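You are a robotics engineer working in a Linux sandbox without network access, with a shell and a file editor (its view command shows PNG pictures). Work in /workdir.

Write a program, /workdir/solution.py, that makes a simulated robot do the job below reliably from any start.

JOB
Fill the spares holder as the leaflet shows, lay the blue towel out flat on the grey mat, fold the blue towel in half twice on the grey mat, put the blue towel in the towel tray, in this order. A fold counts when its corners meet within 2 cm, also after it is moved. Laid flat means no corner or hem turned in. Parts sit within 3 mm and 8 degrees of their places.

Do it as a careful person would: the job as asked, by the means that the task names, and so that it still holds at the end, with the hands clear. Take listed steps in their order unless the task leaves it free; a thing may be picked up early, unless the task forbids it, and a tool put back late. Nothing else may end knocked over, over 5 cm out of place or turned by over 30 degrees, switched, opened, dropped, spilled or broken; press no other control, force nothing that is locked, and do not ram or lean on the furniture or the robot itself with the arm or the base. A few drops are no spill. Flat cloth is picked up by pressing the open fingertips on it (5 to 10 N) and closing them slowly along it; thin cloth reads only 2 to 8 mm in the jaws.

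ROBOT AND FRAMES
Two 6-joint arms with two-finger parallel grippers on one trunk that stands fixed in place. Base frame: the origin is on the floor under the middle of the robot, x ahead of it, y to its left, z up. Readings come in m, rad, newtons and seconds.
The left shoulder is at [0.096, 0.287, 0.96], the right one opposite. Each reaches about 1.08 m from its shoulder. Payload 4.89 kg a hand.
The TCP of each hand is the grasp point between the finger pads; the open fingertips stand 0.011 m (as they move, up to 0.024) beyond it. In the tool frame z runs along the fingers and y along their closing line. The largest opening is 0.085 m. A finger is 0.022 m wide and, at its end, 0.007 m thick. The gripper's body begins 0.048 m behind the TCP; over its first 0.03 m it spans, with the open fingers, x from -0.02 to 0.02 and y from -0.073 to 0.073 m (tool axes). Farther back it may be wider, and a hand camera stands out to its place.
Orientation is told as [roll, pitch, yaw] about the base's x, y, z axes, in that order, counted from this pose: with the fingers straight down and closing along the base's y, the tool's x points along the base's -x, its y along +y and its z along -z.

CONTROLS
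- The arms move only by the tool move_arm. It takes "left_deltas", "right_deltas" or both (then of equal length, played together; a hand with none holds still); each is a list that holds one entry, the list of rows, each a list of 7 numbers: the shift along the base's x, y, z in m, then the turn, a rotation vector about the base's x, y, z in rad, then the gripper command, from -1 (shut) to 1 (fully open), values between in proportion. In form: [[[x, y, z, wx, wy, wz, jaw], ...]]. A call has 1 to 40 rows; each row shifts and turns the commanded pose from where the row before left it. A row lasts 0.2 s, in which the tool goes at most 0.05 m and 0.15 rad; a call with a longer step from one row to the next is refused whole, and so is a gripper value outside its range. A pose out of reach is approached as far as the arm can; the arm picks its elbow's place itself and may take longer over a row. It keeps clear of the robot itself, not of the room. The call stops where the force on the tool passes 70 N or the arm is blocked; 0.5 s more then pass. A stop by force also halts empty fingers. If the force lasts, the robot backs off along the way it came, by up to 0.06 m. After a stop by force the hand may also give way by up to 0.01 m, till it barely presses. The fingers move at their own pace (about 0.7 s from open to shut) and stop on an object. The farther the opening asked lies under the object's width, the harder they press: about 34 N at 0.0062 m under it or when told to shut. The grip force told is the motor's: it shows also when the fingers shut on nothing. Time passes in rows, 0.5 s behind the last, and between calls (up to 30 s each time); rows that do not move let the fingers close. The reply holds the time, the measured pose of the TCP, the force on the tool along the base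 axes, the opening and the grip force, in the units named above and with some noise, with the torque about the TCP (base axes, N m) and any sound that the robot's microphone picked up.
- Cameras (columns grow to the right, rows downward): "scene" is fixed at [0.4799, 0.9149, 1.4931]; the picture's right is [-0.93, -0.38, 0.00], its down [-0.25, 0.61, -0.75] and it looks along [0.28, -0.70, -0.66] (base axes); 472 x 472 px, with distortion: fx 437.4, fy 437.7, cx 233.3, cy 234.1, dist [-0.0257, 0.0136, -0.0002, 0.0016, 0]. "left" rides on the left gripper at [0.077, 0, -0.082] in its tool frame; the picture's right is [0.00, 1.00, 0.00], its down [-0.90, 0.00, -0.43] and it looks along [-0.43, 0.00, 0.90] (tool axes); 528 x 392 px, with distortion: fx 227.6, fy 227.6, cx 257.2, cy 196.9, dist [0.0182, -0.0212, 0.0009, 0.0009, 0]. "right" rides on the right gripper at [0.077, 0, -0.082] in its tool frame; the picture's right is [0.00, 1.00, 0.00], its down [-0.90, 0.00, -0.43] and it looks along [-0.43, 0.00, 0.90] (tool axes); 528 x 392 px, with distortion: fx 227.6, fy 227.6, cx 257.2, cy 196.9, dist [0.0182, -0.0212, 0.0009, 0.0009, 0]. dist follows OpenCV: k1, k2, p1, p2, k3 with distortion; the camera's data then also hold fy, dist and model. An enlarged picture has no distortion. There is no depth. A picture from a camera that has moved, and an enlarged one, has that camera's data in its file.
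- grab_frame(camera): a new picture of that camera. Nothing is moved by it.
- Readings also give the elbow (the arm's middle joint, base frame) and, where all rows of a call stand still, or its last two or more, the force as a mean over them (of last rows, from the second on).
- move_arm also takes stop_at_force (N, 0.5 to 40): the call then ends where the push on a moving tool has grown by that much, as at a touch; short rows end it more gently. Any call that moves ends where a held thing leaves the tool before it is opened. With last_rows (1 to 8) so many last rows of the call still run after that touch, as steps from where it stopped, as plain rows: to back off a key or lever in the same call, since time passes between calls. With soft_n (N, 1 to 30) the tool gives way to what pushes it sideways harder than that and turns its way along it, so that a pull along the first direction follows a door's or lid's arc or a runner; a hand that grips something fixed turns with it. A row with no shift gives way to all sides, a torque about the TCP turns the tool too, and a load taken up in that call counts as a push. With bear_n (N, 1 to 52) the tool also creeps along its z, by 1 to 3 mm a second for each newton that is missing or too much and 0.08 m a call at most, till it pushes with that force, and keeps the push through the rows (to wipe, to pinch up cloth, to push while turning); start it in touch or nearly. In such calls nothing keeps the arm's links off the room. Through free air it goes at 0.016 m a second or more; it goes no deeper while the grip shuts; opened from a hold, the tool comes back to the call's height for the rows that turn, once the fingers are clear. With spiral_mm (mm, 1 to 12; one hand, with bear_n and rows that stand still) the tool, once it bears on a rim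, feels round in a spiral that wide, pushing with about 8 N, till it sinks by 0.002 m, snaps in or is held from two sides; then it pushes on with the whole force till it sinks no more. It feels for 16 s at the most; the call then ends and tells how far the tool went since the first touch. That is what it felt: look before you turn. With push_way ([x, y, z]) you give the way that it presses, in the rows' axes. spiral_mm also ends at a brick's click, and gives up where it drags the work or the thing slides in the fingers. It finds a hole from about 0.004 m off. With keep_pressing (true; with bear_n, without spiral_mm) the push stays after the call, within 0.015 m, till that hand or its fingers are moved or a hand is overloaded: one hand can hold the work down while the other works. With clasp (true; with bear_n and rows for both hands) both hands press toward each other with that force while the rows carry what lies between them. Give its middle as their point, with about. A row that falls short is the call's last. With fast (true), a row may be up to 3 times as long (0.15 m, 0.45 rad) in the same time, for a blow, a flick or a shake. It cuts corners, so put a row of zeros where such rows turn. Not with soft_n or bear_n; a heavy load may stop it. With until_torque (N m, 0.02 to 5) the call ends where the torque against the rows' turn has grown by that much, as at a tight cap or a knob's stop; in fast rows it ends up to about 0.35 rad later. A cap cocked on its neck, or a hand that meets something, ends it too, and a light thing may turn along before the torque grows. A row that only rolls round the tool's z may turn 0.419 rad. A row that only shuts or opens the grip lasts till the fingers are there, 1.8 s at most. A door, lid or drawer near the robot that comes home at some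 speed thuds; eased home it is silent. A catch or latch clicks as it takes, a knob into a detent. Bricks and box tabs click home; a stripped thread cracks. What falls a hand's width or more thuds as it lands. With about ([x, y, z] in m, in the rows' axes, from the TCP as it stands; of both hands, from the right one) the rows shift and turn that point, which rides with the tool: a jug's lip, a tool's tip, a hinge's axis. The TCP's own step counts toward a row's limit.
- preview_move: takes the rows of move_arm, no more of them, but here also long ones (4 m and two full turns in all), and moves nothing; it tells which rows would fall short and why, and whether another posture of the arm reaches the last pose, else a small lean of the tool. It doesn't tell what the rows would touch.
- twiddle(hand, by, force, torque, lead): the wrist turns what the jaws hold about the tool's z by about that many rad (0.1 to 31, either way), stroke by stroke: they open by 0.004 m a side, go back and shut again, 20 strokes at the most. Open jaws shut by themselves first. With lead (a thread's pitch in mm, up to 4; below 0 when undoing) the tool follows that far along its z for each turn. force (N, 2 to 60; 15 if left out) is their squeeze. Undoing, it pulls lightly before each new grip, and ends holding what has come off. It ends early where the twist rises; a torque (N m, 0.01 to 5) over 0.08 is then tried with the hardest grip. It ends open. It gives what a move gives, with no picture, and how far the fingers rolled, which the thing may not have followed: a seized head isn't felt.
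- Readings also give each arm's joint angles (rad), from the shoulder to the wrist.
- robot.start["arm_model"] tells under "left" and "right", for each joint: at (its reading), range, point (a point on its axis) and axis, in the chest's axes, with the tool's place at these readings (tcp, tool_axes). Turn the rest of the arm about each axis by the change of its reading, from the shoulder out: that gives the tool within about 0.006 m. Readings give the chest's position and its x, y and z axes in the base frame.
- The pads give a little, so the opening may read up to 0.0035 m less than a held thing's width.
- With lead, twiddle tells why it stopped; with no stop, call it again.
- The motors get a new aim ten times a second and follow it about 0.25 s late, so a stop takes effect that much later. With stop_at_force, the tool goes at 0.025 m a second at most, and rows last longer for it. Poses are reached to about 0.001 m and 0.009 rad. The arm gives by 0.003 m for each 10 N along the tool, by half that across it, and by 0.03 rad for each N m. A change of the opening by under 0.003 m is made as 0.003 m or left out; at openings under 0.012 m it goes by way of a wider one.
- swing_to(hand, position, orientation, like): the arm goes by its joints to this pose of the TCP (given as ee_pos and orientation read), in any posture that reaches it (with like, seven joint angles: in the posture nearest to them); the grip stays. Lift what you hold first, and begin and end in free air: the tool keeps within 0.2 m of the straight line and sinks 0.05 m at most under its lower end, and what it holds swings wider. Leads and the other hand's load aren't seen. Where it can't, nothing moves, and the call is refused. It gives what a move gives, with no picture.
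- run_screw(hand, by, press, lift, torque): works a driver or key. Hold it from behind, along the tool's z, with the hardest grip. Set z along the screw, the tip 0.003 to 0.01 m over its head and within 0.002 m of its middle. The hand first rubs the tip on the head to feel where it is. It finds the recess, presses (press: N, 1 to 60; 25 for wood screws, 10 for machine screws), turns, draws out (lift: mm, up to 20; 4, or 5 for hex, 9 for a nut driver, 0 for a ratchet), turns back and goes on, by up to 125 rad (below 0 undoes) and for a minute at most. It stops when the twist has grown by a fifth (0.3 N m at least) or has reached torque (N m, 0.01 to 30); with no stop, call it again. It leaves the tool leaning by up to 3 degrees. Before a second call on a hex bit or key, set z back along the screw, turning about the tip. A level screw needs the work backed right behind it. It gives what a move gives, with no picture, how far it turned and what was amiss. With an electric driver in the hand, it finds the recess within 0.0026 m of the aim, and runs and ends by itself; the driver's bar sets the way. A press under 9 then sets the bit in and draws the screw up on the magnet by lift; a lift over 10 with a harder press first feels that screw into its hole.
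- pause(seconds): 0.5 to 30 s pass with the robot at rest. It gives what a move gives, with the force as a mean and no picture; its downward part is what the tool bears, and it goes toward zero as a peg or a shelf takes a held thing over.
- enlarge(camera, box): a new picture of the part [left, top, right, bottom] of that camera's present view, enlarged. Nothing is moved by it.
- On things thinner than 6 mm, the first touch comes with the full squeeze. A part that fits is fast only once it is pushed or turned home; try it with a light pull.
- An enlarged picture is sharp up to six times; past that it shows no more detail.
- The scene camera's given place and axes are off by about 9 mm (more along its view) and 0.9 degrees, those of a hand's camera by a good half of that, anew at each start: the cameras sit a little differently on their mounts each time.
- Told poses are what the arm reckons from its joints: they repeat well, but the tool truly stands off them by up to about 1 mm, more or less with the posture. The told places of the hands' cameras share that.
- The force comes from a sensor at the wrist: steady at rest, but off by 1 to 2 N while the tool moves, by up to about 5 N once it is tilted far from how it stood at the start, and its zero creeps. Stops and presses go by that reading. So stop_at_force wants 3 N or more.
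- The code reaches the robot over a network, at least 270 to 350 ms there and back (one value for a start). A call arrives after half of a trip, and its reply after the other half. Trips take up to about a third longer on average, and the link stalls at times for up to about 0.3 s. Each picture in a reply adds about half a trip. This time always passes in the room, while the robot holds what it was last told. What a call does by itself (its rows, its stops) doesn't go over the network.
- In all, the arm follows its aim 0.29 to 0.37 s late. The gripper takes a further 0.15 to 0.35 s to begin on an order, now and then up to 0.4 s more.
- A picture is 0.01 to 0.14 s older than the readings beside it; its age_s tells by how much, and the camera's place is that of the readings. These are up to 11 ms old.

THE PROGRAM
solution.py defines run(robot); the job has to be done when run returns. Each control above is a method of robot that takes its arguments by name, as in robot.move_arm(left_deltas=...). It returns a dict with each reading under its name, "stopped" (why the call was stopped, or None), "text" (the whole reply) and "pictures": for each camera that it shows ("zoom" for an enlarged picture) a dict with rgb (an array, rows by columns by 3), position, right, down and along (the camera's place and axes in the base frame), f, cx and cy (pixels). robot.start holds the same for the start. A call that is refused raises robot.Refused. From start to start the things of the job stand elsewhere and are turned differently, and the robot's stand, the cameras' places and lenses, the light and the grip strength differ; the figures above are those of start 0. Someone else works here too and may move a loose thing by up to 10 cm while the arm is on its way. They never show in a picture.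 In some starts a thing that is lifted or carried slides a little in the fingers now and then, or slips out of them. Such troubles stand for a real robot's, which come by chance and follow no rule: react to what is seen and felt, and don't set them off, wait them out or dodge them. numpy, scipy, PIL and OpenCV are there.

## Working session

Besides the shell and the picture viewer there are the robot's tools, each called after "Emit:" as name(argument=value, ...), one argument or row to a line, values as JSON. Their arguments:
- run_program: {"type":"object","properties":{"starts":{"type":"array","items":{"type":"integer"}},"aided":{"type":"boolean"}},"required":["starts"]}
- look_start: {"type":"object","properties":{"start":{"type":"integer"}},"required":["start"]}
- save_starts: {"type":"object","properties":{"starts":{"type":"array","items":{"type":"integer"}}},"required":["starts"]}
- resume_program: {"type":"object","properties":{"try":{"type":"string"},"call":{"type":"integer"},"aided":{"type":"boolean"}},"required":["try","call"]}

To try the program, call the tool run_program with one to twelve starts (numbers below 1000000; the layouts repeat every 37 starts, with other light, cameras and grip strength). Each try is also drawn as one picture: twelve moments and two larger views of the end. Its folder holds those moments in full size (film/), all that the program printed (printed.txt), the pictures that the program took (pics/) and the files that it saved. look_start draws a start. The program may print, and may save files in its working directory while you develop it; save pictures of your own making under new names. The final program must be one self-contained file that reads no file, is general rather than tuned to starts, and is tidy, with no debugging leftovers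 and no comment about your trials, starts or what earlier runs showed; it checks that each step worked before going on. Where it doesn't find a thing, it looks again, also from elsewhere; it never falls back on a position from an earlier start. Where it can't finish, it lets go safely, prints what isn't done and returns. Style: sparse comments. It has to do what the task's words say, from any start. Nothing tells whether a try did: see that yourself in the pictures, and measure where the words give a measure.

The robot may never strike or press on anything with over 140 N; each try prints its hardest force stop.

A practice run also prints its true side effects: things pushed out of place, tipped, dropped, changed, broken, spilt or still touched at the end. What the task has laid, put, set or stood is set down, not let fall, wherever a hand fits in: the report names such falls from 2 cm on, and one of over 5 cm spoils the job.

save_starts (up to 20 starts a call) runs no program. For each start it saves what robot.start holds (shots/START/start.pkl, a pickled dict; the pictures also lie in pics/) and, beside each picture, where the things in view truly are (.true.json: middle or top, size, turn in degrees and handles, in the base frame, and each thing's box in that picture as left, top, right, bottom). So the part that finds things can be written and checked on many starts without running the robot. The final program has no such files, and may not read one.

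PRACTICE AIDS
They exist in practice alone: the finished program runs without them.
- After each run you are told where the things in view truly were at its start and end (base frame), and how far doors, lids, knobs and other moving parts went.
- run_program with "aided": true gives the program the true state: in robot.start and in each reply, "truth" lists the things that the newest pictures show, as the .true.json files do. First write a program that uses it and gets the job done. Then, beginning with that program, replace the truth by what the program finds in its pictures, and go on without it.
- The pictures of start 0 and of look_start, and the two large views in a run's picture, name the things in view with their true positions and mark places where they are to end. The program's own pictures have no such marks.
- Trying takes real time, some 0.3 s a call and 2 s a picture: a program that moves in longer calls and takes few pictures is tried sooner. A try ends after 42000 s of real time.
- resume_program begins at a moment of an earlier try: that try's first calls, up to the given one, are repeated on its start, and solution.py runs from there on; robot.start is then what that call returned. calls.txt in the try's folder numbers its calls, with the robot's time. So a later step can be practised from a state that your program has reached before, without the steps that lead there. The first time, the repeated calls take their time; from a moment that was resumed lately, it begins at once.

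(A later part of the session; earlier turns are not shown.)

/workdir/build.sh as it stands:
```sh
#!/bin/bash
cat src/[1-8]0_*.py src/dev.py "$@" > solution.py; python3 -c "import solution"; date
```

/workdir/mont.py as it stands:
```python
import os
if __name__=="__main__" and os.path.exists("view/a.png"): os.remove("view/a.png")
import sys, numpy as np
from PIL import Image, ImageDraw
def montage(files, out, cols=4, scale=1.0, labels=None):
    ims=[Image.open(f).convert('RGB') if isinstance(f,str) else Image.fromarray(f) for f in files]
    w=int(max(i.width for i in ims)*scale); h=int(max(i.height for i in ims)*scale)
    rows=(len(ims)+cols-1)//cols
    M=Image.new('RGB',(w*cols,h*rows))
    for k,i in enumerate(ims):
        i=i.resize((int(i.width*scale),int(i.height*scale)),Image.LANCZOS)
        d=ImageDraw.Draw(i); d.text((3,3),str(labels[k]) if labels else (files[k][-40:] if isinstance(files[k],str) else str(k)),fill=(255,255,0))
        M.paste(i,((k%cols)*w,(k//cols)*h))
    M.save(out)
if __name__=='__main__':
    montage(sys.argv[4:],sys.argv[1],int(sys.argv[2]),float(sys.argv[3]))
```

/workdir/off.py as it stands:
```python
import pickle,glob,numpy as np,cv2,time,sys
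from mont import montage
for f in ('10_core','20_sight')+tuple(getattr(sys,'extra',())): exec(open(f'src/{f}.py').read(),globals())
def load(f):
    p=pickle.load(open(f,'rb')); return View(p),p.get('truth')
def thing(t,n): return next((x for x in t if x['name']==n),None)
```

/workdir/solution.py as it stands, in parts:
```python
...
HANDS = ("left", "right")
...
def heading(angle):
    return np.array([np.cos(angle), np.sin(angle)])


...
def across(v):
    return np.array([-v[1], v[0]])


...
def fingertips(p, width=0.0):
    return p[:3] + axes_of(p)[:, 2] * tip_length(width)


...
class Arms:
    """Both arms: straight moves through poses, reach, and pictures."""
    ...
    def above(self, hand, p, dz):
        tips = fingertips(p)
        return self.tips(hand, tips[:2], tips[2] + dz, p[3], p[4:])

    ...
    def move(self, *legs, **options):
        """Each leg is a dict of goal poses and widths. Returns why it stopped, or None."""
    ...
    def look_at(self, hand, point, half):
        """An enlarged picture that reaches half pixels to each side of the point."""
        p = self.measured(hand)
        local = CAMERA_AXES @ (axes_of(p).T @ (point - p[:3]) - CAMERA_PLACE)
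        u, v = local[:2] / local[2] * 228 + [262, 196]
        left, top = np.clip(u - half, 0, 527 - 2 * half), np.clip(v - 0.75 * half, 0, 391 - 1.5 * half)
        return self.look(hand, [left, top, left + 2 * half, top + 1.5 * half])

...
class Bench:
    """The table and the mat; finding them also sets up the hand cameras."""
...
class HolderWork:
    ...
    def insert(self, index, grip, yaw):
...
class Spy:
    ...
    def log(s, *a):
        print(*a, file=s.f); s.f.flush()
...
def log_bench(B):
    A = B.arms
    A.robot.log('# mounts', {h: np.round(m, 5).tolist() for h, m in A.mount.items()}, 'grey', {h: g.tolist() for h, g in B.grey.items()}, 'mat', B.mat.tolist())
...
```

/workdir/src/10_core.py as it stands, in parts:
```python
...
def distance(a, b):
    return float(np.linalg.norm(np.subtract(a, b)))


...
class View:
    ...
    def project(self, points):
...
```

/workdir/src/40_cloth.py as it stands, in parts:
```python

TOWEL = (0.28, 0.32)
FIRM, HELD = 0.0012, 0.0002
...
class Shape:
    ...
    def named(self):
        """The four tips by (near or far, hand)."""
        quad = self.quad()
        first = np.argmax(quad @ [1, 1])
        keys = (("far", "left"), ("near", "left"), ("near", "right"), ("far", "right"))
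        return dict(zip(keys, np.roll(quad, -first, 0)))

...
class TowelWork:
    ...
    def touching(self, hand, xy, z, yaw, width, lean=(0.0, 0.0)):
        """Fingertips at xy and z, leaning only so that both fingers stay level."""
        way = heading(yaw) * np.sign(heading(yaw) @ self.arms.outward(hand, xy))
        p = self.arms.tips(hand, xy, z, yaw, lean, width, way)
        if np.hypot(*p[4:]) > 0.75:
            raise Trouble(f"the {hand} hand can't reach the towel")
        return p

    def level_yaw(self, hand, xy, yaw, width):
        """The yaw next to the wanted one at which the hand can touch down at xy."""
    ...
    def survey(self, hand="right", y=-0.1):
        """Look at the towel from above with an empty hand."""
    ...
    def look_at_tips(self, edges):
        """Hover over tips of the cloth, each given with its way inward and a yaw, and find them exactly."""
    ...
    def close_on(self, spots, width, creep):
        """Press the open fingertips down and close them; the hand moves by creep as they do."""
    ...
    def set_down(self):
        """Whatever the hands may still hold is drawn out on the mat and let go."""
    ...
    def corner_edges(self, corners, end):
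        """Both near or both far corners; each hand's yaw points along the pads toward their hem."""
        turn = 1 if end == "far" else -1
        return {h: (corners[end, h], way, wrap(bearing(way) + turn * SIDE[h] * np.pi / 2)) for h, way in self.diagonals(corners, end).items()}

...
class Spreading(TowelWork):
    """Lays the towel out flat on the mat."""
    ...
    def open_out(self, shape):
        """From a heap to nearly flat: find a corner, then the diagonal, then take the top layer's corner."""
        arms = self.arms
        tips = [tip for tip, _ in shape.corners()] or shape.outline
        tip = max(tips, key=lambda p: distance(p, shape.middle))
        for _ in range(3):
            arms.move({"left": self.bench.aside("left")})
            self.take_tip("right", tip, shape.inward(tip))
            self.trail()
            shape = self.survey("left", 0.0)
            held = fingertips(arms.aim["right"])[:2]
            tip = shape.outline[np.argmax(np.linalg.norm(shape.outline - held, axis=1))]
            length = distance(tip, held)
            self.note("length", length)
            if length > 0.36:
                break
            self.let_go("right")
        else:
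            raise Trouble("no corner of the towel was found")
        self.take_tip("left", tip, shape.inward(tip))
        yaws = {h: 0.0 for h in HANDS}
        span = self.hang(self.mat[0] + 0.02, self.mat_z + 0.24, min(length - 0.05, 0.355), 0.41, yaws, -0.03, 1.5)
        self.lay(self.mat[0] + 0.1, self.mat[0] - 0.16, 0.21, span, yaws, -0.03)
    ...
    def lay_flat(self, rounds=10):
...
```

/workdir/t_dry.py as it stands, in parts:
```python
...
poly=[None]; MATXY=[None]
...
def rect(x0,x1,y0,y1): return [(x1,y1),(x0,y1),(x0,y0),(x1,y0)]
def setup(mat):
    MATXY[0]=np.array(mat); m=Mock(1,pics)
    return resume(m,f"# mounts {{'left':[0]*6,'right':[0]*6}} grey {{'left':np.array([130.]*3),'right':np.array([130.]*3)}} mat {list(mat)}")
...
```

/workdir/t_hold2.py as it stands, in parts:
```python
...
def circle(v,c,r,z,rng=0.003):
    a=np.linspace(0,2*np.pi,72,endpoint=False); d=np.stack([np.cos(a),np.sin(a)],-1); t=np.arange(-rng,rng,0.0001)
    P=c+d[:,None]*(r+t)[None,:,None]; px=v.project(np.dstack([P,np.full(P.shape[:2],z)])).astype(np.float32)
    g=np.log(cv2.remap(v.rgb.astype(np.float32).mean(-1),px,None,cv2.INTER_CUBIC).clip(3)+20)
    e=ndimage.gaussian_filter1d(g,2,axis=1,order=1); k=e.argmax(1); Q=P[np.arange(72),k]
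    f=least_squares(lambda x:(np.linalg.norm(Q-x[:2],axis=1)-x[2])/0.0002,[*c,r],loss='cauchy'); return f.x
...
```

View /workdir/view/a.png

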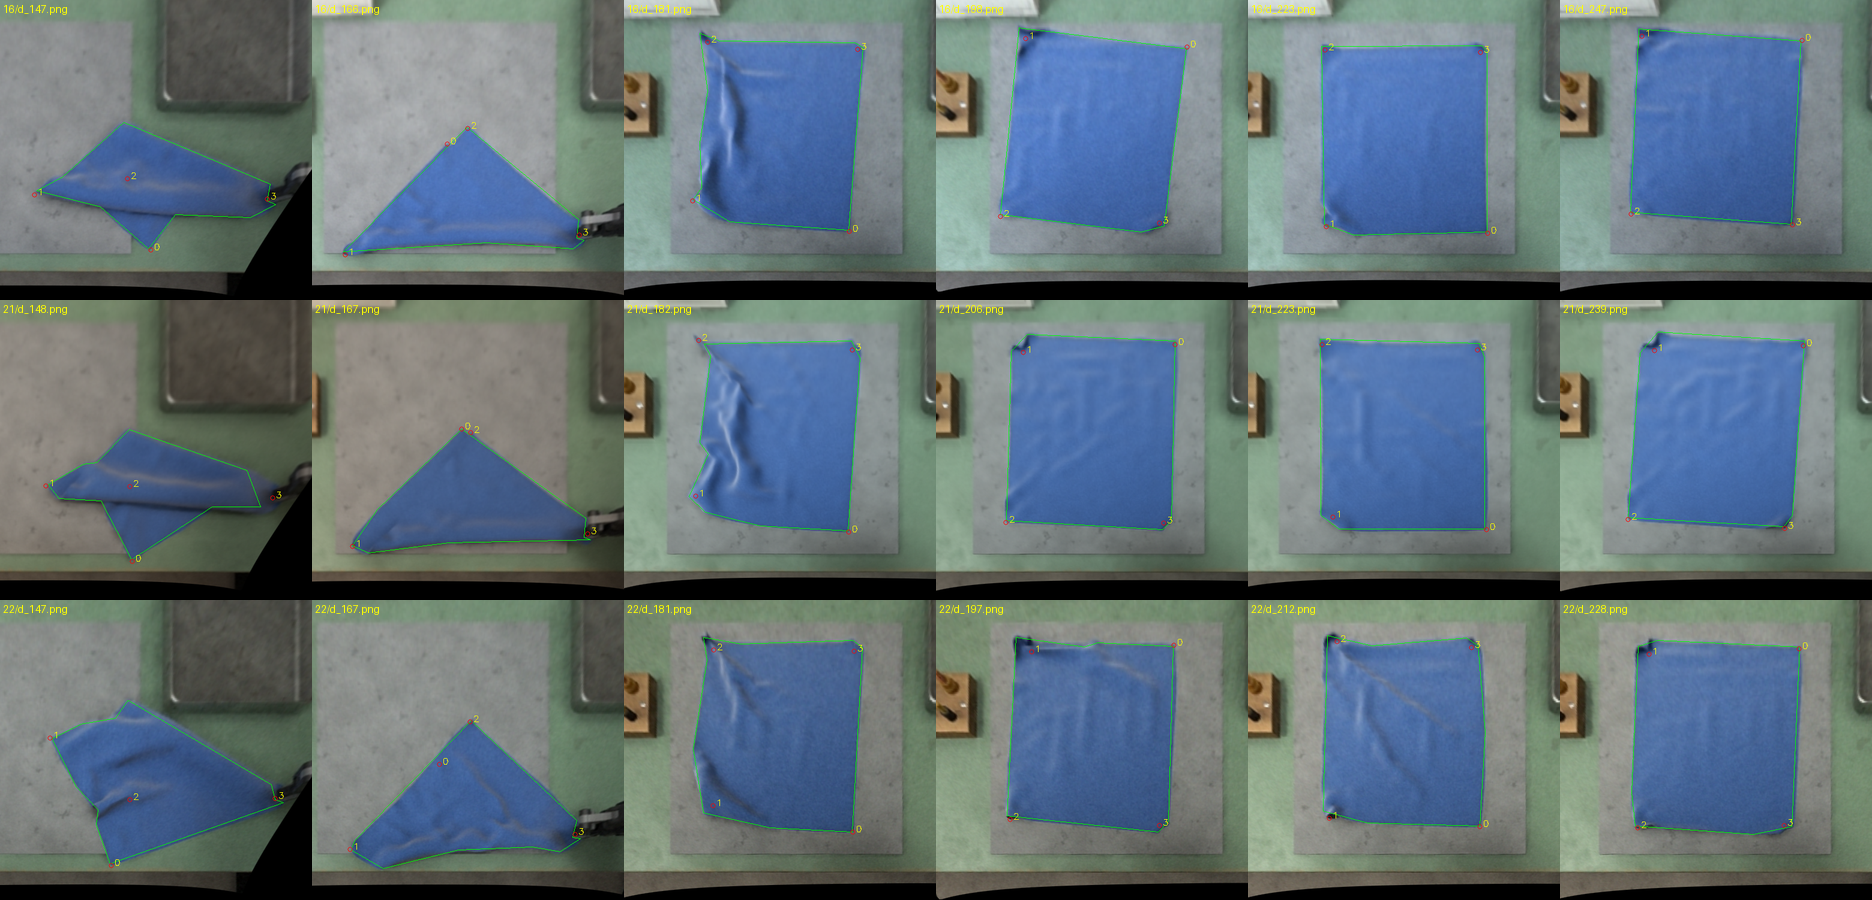

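```bash
cd /workdir && python3 - <<'EOF'
from off import *
ims=[];lab=[]
for s in (16,21,22,25):
    for f in sorted(glob.glob(f'runs/020_start{s}/p*right_right.pkl')):
        n=int(f.split('/p')[1][:3])
        if n<190: continue
        v,tr=load(f); t=thing(tr,'blue towel'); C=np.array(t['own_corners'])
        print(s,n,t['lies_open'],t['size'] if 'size' in t else '',t['top_z'],[round(c[2]-.744,3) for c in C],np.round([distance(C[k],C[k-1]) for k in range(4)],3))
print(t)
for s in (16,21,22):
    for f in sorted(glob.glob(f'runs/020_start{s}/p*zoom.pkl')):
        n=int(f.split('/p')[1][:3])
        if n<180: continue
        v,tr=load(f); t=thing(tr,'blue towel'); im=v.rgb.copy()
        for c in t['own_corners']: cv2.circle(im,tuple(np.int32(v.project(np.array(c)))),4,(255,0,0),1)
        ims.append(np.ascontiguousarray(im[::-1,::-1])); lab.append(f[14:])
montage(ims[:24],'view/a.png',6,0.5,lab)
EOF
```

```text
16 198 0.99  0.767 [np.float64(0.002), np.float64(0.023), np.float64(0.001), np.float64(0.003)] [0.298 0.271 0.301 0.265]
16 223 0.98  0.759 [np.float64(0.001), np.float64(0.001), np.float64(0.013), np.float64(0.015)] [0.303 0.27  0.295 0.26 ]
16 247 0.99  0.76 [np.float64(0.004), np.float64(0.016), np.float64(0.001), np.float64(0.001)] [0.308 0.267 0.298 0.27 ]
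21 206 1.0  0.754 [np.float64(0.01), np.float64(0.01), np.float64(0.002), np.float64(0.001)] [0.299 0.253 0.286 0.263]
21 223 0.99  0.76 [np.float64(0.001), np.float64(0.001), np.float64(0.011), np.float64(0.016)] [0.301 0.256 0.289 0.259]
21 239 0.98  0.759 [np.float64(0.015), np.float64(0.012), np.float64(0.001), np.float64(0.001)] [0.307 0.248 0.286 0.261]
22 197 0.94  0.768 [np.float64(0.002), np.float64(0.018), np.float64(0.001), np.float64(0.001)] [0.302 0.238 0.283 0.249]
22 212 0.94  0.765 [np.float64(0.001), np.float64(0.001), np.float64(0.016), np.float64(0.019)] [0.3   0.251 0.296 0.224]
22 228 0.99  0.761 [np.float64(0.007), np.float64(0.009), np.float64(0.001), np.float64(0.001)] [0.296 0.25  0.291 0.244]
25 198 0.96  0.765 [np.float64(0.001), np.float64(0.001), np.float64(0.001), np.float64(0.001)] [0.3   0.263 0.277 0.264]
25 214 0.98  0.761 [np.float64(0.001), np.float64(0.017), np.float64(0.005), np.float64(0.007)] [0.296 0.269 0.294 0.249]
25 237 0.99  0.754 [np.float64(0.007), np.float64(0.002), np.float64(0.001), np.float64(0.001)] [0.295 0.261 0.306 0.255]
{'name': 'blue towel', 'centre': [0.83, 0.001, 0.745], 'corners': [[0.98, -0.136, 0.751], [0.985, 0.125, 0.746], [0.679, 0.138, 0.745], [0.683, -0.129, 0.745]], 'top_z': 0.754, 'own_corners': [[0.98, -0.136, 0.751], [0.985, 0.125, 0.746], [0.679, 0.138, 0.745], [0.686, -0.117, 0.745]], 'lies_open': 0.99}
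```

View /workdir/view/a.png

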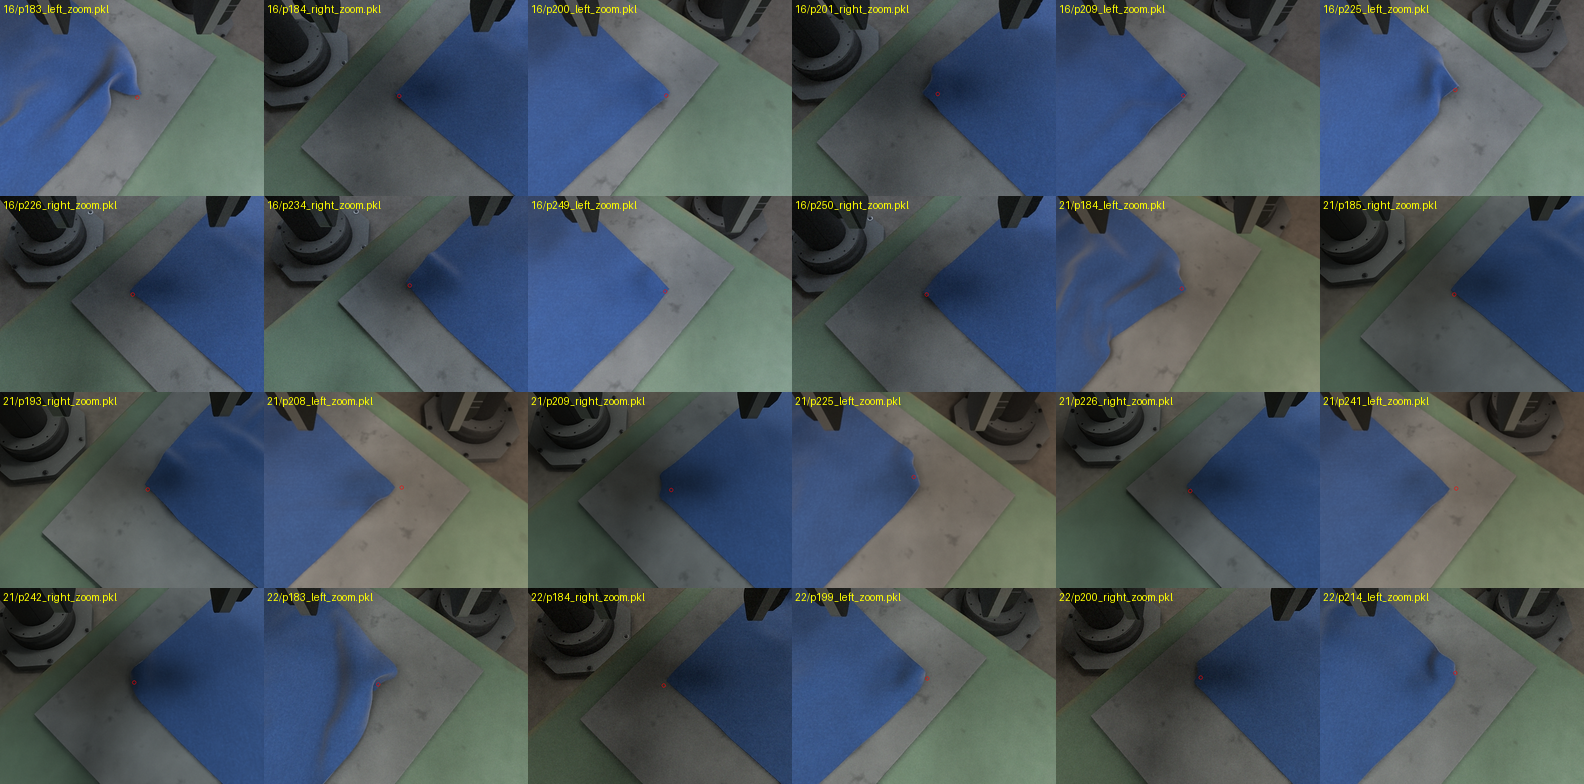

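```bash
cd /workdir && python3 - <<'EOF'
from off import *
for f in sorted(glob.glob('runs/020_start17/p*right_right.pkl'))[-4:]:
    v,tr=load(f); t=thing(tr,'blue towel'); print(f,t['own_corners'],t['top_z'])
ims=[];lab=[]
for f in ('16/p225_left','22/p214_left','21/p209_right','16/p201_right','16/p234_right','21/p225_left'):
    v,tr=load(f'runs/020_start{f}_zoom.pkl'); t=thing(tr,'blue towel')
    P=[v.project(np.array(c)) for c in t['own_corners']]; p=min(P,key=lambda p:distance(p,(264,196)))
    im=cv2.getRectSubPix(v.rgb,(160,160),tuple(map(float,p))); im=cv2.resize(im,None,fx=2.5,fy=2.5,interpolation=cv2.INTER_CUBIC)
    im=np.clip(im.astype(float)*1.5,0,255).astype(np.uint8); cv2.circle(im,(200,200),4,(255,0,0),1)
    ims.append(np.ascontiguousarray(im[::-1,::-1])); lab.append(f); print(v.rgb.shape)
montage(ims,'view/a.png',3,1,lab)
EOF
ls runs/020_start22 runs/020_start22/film | grep -v pkl | head -40
```

```text
runs/020_start17/p183_right_right.pkl [[0.989, 0.193, 0.75], [0.737, 0.216, 0.746], [0.968, 0.181, 0.759], [0.961, -0.071, 0.753]] 0.773
runs/020_start17/p188_right_right.pkl [[0.989, 0.193, 0.75], [0.737, 0.216, 0.746], [0.968, 0.181, 0.759], [0.961, -0.071, 0.753]] 0.773
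runs/020_start17/p193_right_right.pkl [[0.989, 0.193, 0.75], [0.737, 0.216, 0.746], [0.968, 0.181, 0.759], [0.961, -0.071, 0.753]] 0.773
runs/020_start17/p198_right_right.pkl [[0.989, 0.193, 0.75], [0.737, 0.216, 0.746], [0.968, 0.181, 0.759], [0.961, -0.071, 0.753]] 0.773
(393, 528, 3)
(393, 528, 3)
(393, 528, 3)
(393, 528, 3)
(393, 528, 3)
(393, 528, 3)
runs/020_start22:
calls.txt
d_137.png
d_147.png
d_167.png
d_181.png
d_197.png
d_212.png
d_228.png
film
film.png
log.txt
pics
printed.txt
solution.py

runs/020_start22/film:
00_0s.png
01_24s.png
02_55s.png
03_82s.png
04_108s.png
05_139s.png
06_192s.png
07_246s.png
08_309s.png
09_382s.png
10_478s.png
11_574s.png
```

View /workdir/view/a.png

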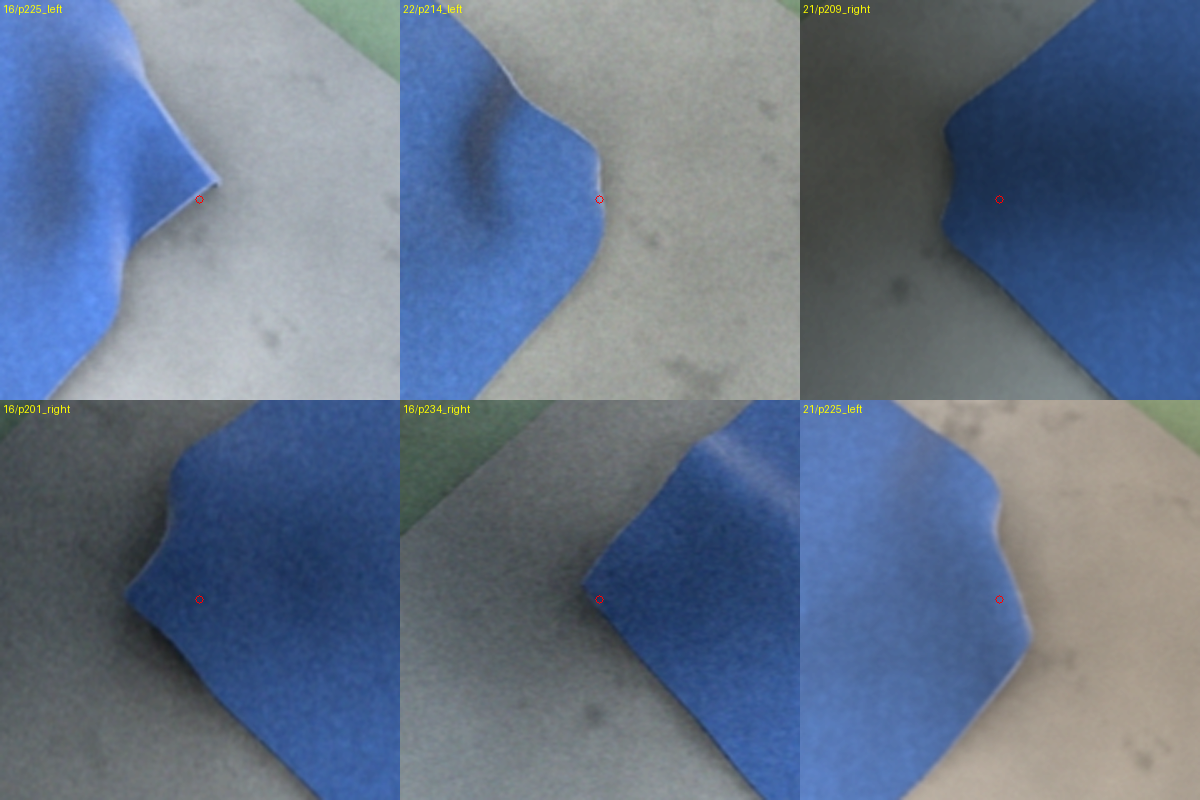

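```bash
cd /workdir
cat > exp/e17.py <<'EOF'
def film(S, tag, ways):
    A = S.arms; r = A.robot; out = []
    for h, way in ways.items():
        tips = fingertips(A.aim[h]); A.look_at(h, tips + [0, 0, 0.005], 66)
        c = min(np.array(r.thing('blue towel')['own_corners']), key=lambda c: distance(c, tips))
        d = c - tips
        out.append(f'{h[0]} {r.n} w {A.width(h)*1000:.1f} out {d[:2] @ way*1000:.0f} side {d[:2] @ across(way)*1000:.0f} up {d[2]*1000:.0f} z {(c[2]-S.mat_z)*1000:.0f}')
    r.log('# film', tag, ' | '.join(out))
def trial(S, end, depth, tilt, kind):
    A = S.arms; r = A.robot
    corners = S.survey().named(); edges = S.look_at_tips(S.corner_edges(corners, end))
    true = lambda h: min(np.array(r.thing('blue towel')['own_corners']), key=lambda c: distance(c[:2], edges[h][0]))
    before = {h: true(h) for h in HANDS}
    width, spots, creep = depth + 0.015, {}, {}
    for h, (edge, into, yaw) in edges.items():
        yaw = S.level_yaw(h, edge, yaw, width)
        creep[h] = across(heading(yaw)) * np.sign(across(heading(yaw)) @ into)
        spots[h] = S.touching(h, edge + into * depth - creep[h] * width / 2, S.mat_z, yaw, width, creep[h] * tilt)
    S.close_on(spots, width, creep)
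    ways = {h: -creep[h] for h in HANDS}
    r.log('# trial', end, depth, tilt, kind, 'z0', [round((before[h][2] - S.mat_z) * 1000) for h in HANDS])
    film(S, 'held', ways)
    home = {h: fingertips(A.aim[h])[:2] for h in HANDS}
    lean = {h: spots[h][4:] - creep[h] * tilt for h in HANDS}
    def at(out, z, w=0.016): return {h: A.tips(h, home[h] + ways[h] * out, S.mat_z + z, lean=lean[h], width=w) for h in HANDS}
    A.move(at(-0.03, 0.06, 0), at(0.0, 0.006 if kind != 'high' else 0.016, 0))
    A.move({h + '_width': 0.016 for h in HANDS}); film(S, 'open', ways)
    if kind == 'wipe':
        A.move({**at(depth + 0.004, 0.007), 'step': 0.012}, {**at(depth + 0.004, 0.002), 'rows': 2})
    elif kind == 'low':
        A.move(at(-0.005, 0.0035), {**at(depth + 0.012, 0.0035), 'step': 0.008})
    elif kind == 'high':
        A.move({**at(0.026, 0.012), 'step': 0.008}, {**at(0.026, 0.002), 'rows': 2})
    film(S, 'wiped', ways)
    A.move({h: A.above(h, A.aim[h], 0.04) for h in HANDS}); S.holding = set(); film(S, 'free', ways)
    res = lambda: ' | '.join(f'out {(true(h) - before[h])[:2] @ ways[h]*1000:.0f} z {(true(h)[2] - S.mat_z)*1000:.0f}' for h in HANDS)
    r.log('# res', res())
    A.move({**at(-0.012, 0.03, 0), **{h + '_width': 0.0 for h in HANDS}}, at(-0.012, 0.004, 0), {**at(depth - 0.01, 0.004, 0), 'step': 0.008})
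    A.move({**{h: A.aim[h] for h in HANDS}, 'rows': 12}, bear_n=6)
    A.move({h: A.above(h, A.aim[h], 0.04) for h in HANDS}); A.move({h + '_width': 0.04 for h in HANDS}); film(S, 'ironed', ways)
    r.log('# res2', res())
def run(robot):
    robot = Spy(robot); A = Arms(robot); B = Bench(A); log_bench(B)
    S = Spreading(A, B); rng = np.random.default_rng(int(abs(robot.start['left_ee_pos'][0]) * 1e4))
    try:
        S.lay_flat(2)
    except Trouble as e: pass
    for end in ('near', 'far', 'near', 'far'):
        try:
            if S.survey().share < 0.8: S.lay_flat(2)
        except Trouble: pass
        try: trial(S, end, rng.choice([0.026, 0.036]), rng.choice([0.03, 0.07, 0.12]), rng.choice(['wipe', 'low', 'high']))
        except Trouble as e: robot.log('# trouble', e); S.set_down()
EOF
python3 - <<'EOF'
import re
s=open('/workdir/src/40_cloth.py').read()
s=s.replace("TOWEL = (0.28, 0.32)","TOWEL = (0.274, 0.312)")
s=s.replace("""        tips = [tip for tip, _ in shape.corners()] or shape.outline
        tip = max(tips, key=lambda p: distance(p, shape.middle))""","""        tips = [tip for tip, _ in shape.corners()] or shape.outline
        tip = max(tips, key=lambda p: distance(p, shape.middle) - 2 * max(distance(p, arms.root["right"][:2]) - 0.97, 0))""")
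s=s.replace("if length > 0.36:","if length > 0.345:")
open('/workdir/src/40_cloth.py','w').write(s)
EOF
./build.sh exp/e17.py && cat > /tmp/d.py <<'EOF'
import sys; sys.path.insert(0,'/workdir')
from t_dry import *
A,B=setup((0.871,0.1)); S=Spreading(A,B); poly[0]=rect(-.156,.156,-.137,.137)
A.robot.thing=lambda n:{'own_corners':[[*(np.array(p)+MATXY[0]),0.745] for p in poly[0]],'lies_open':1} if n=='blue towel' else None
Spy.thing=A.robot.thing
import solution
t={'name':'blue towel','own_corners':[[*(np.array(p)+MATXY[0]),0.745] for p in poly[0]],'lies_open':1,'top_z':0}
Spy.thing=lambda s,n:t; A.robot.thing=lambda n:t
for k in ('wipe','low','high'):
  for e in ('near','far'): trial(S,e,0.026,0.07,k)
print('ok')
EOF
python3 /tmp/d.py
```

```text
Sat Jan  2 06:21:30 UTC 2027
ok
```

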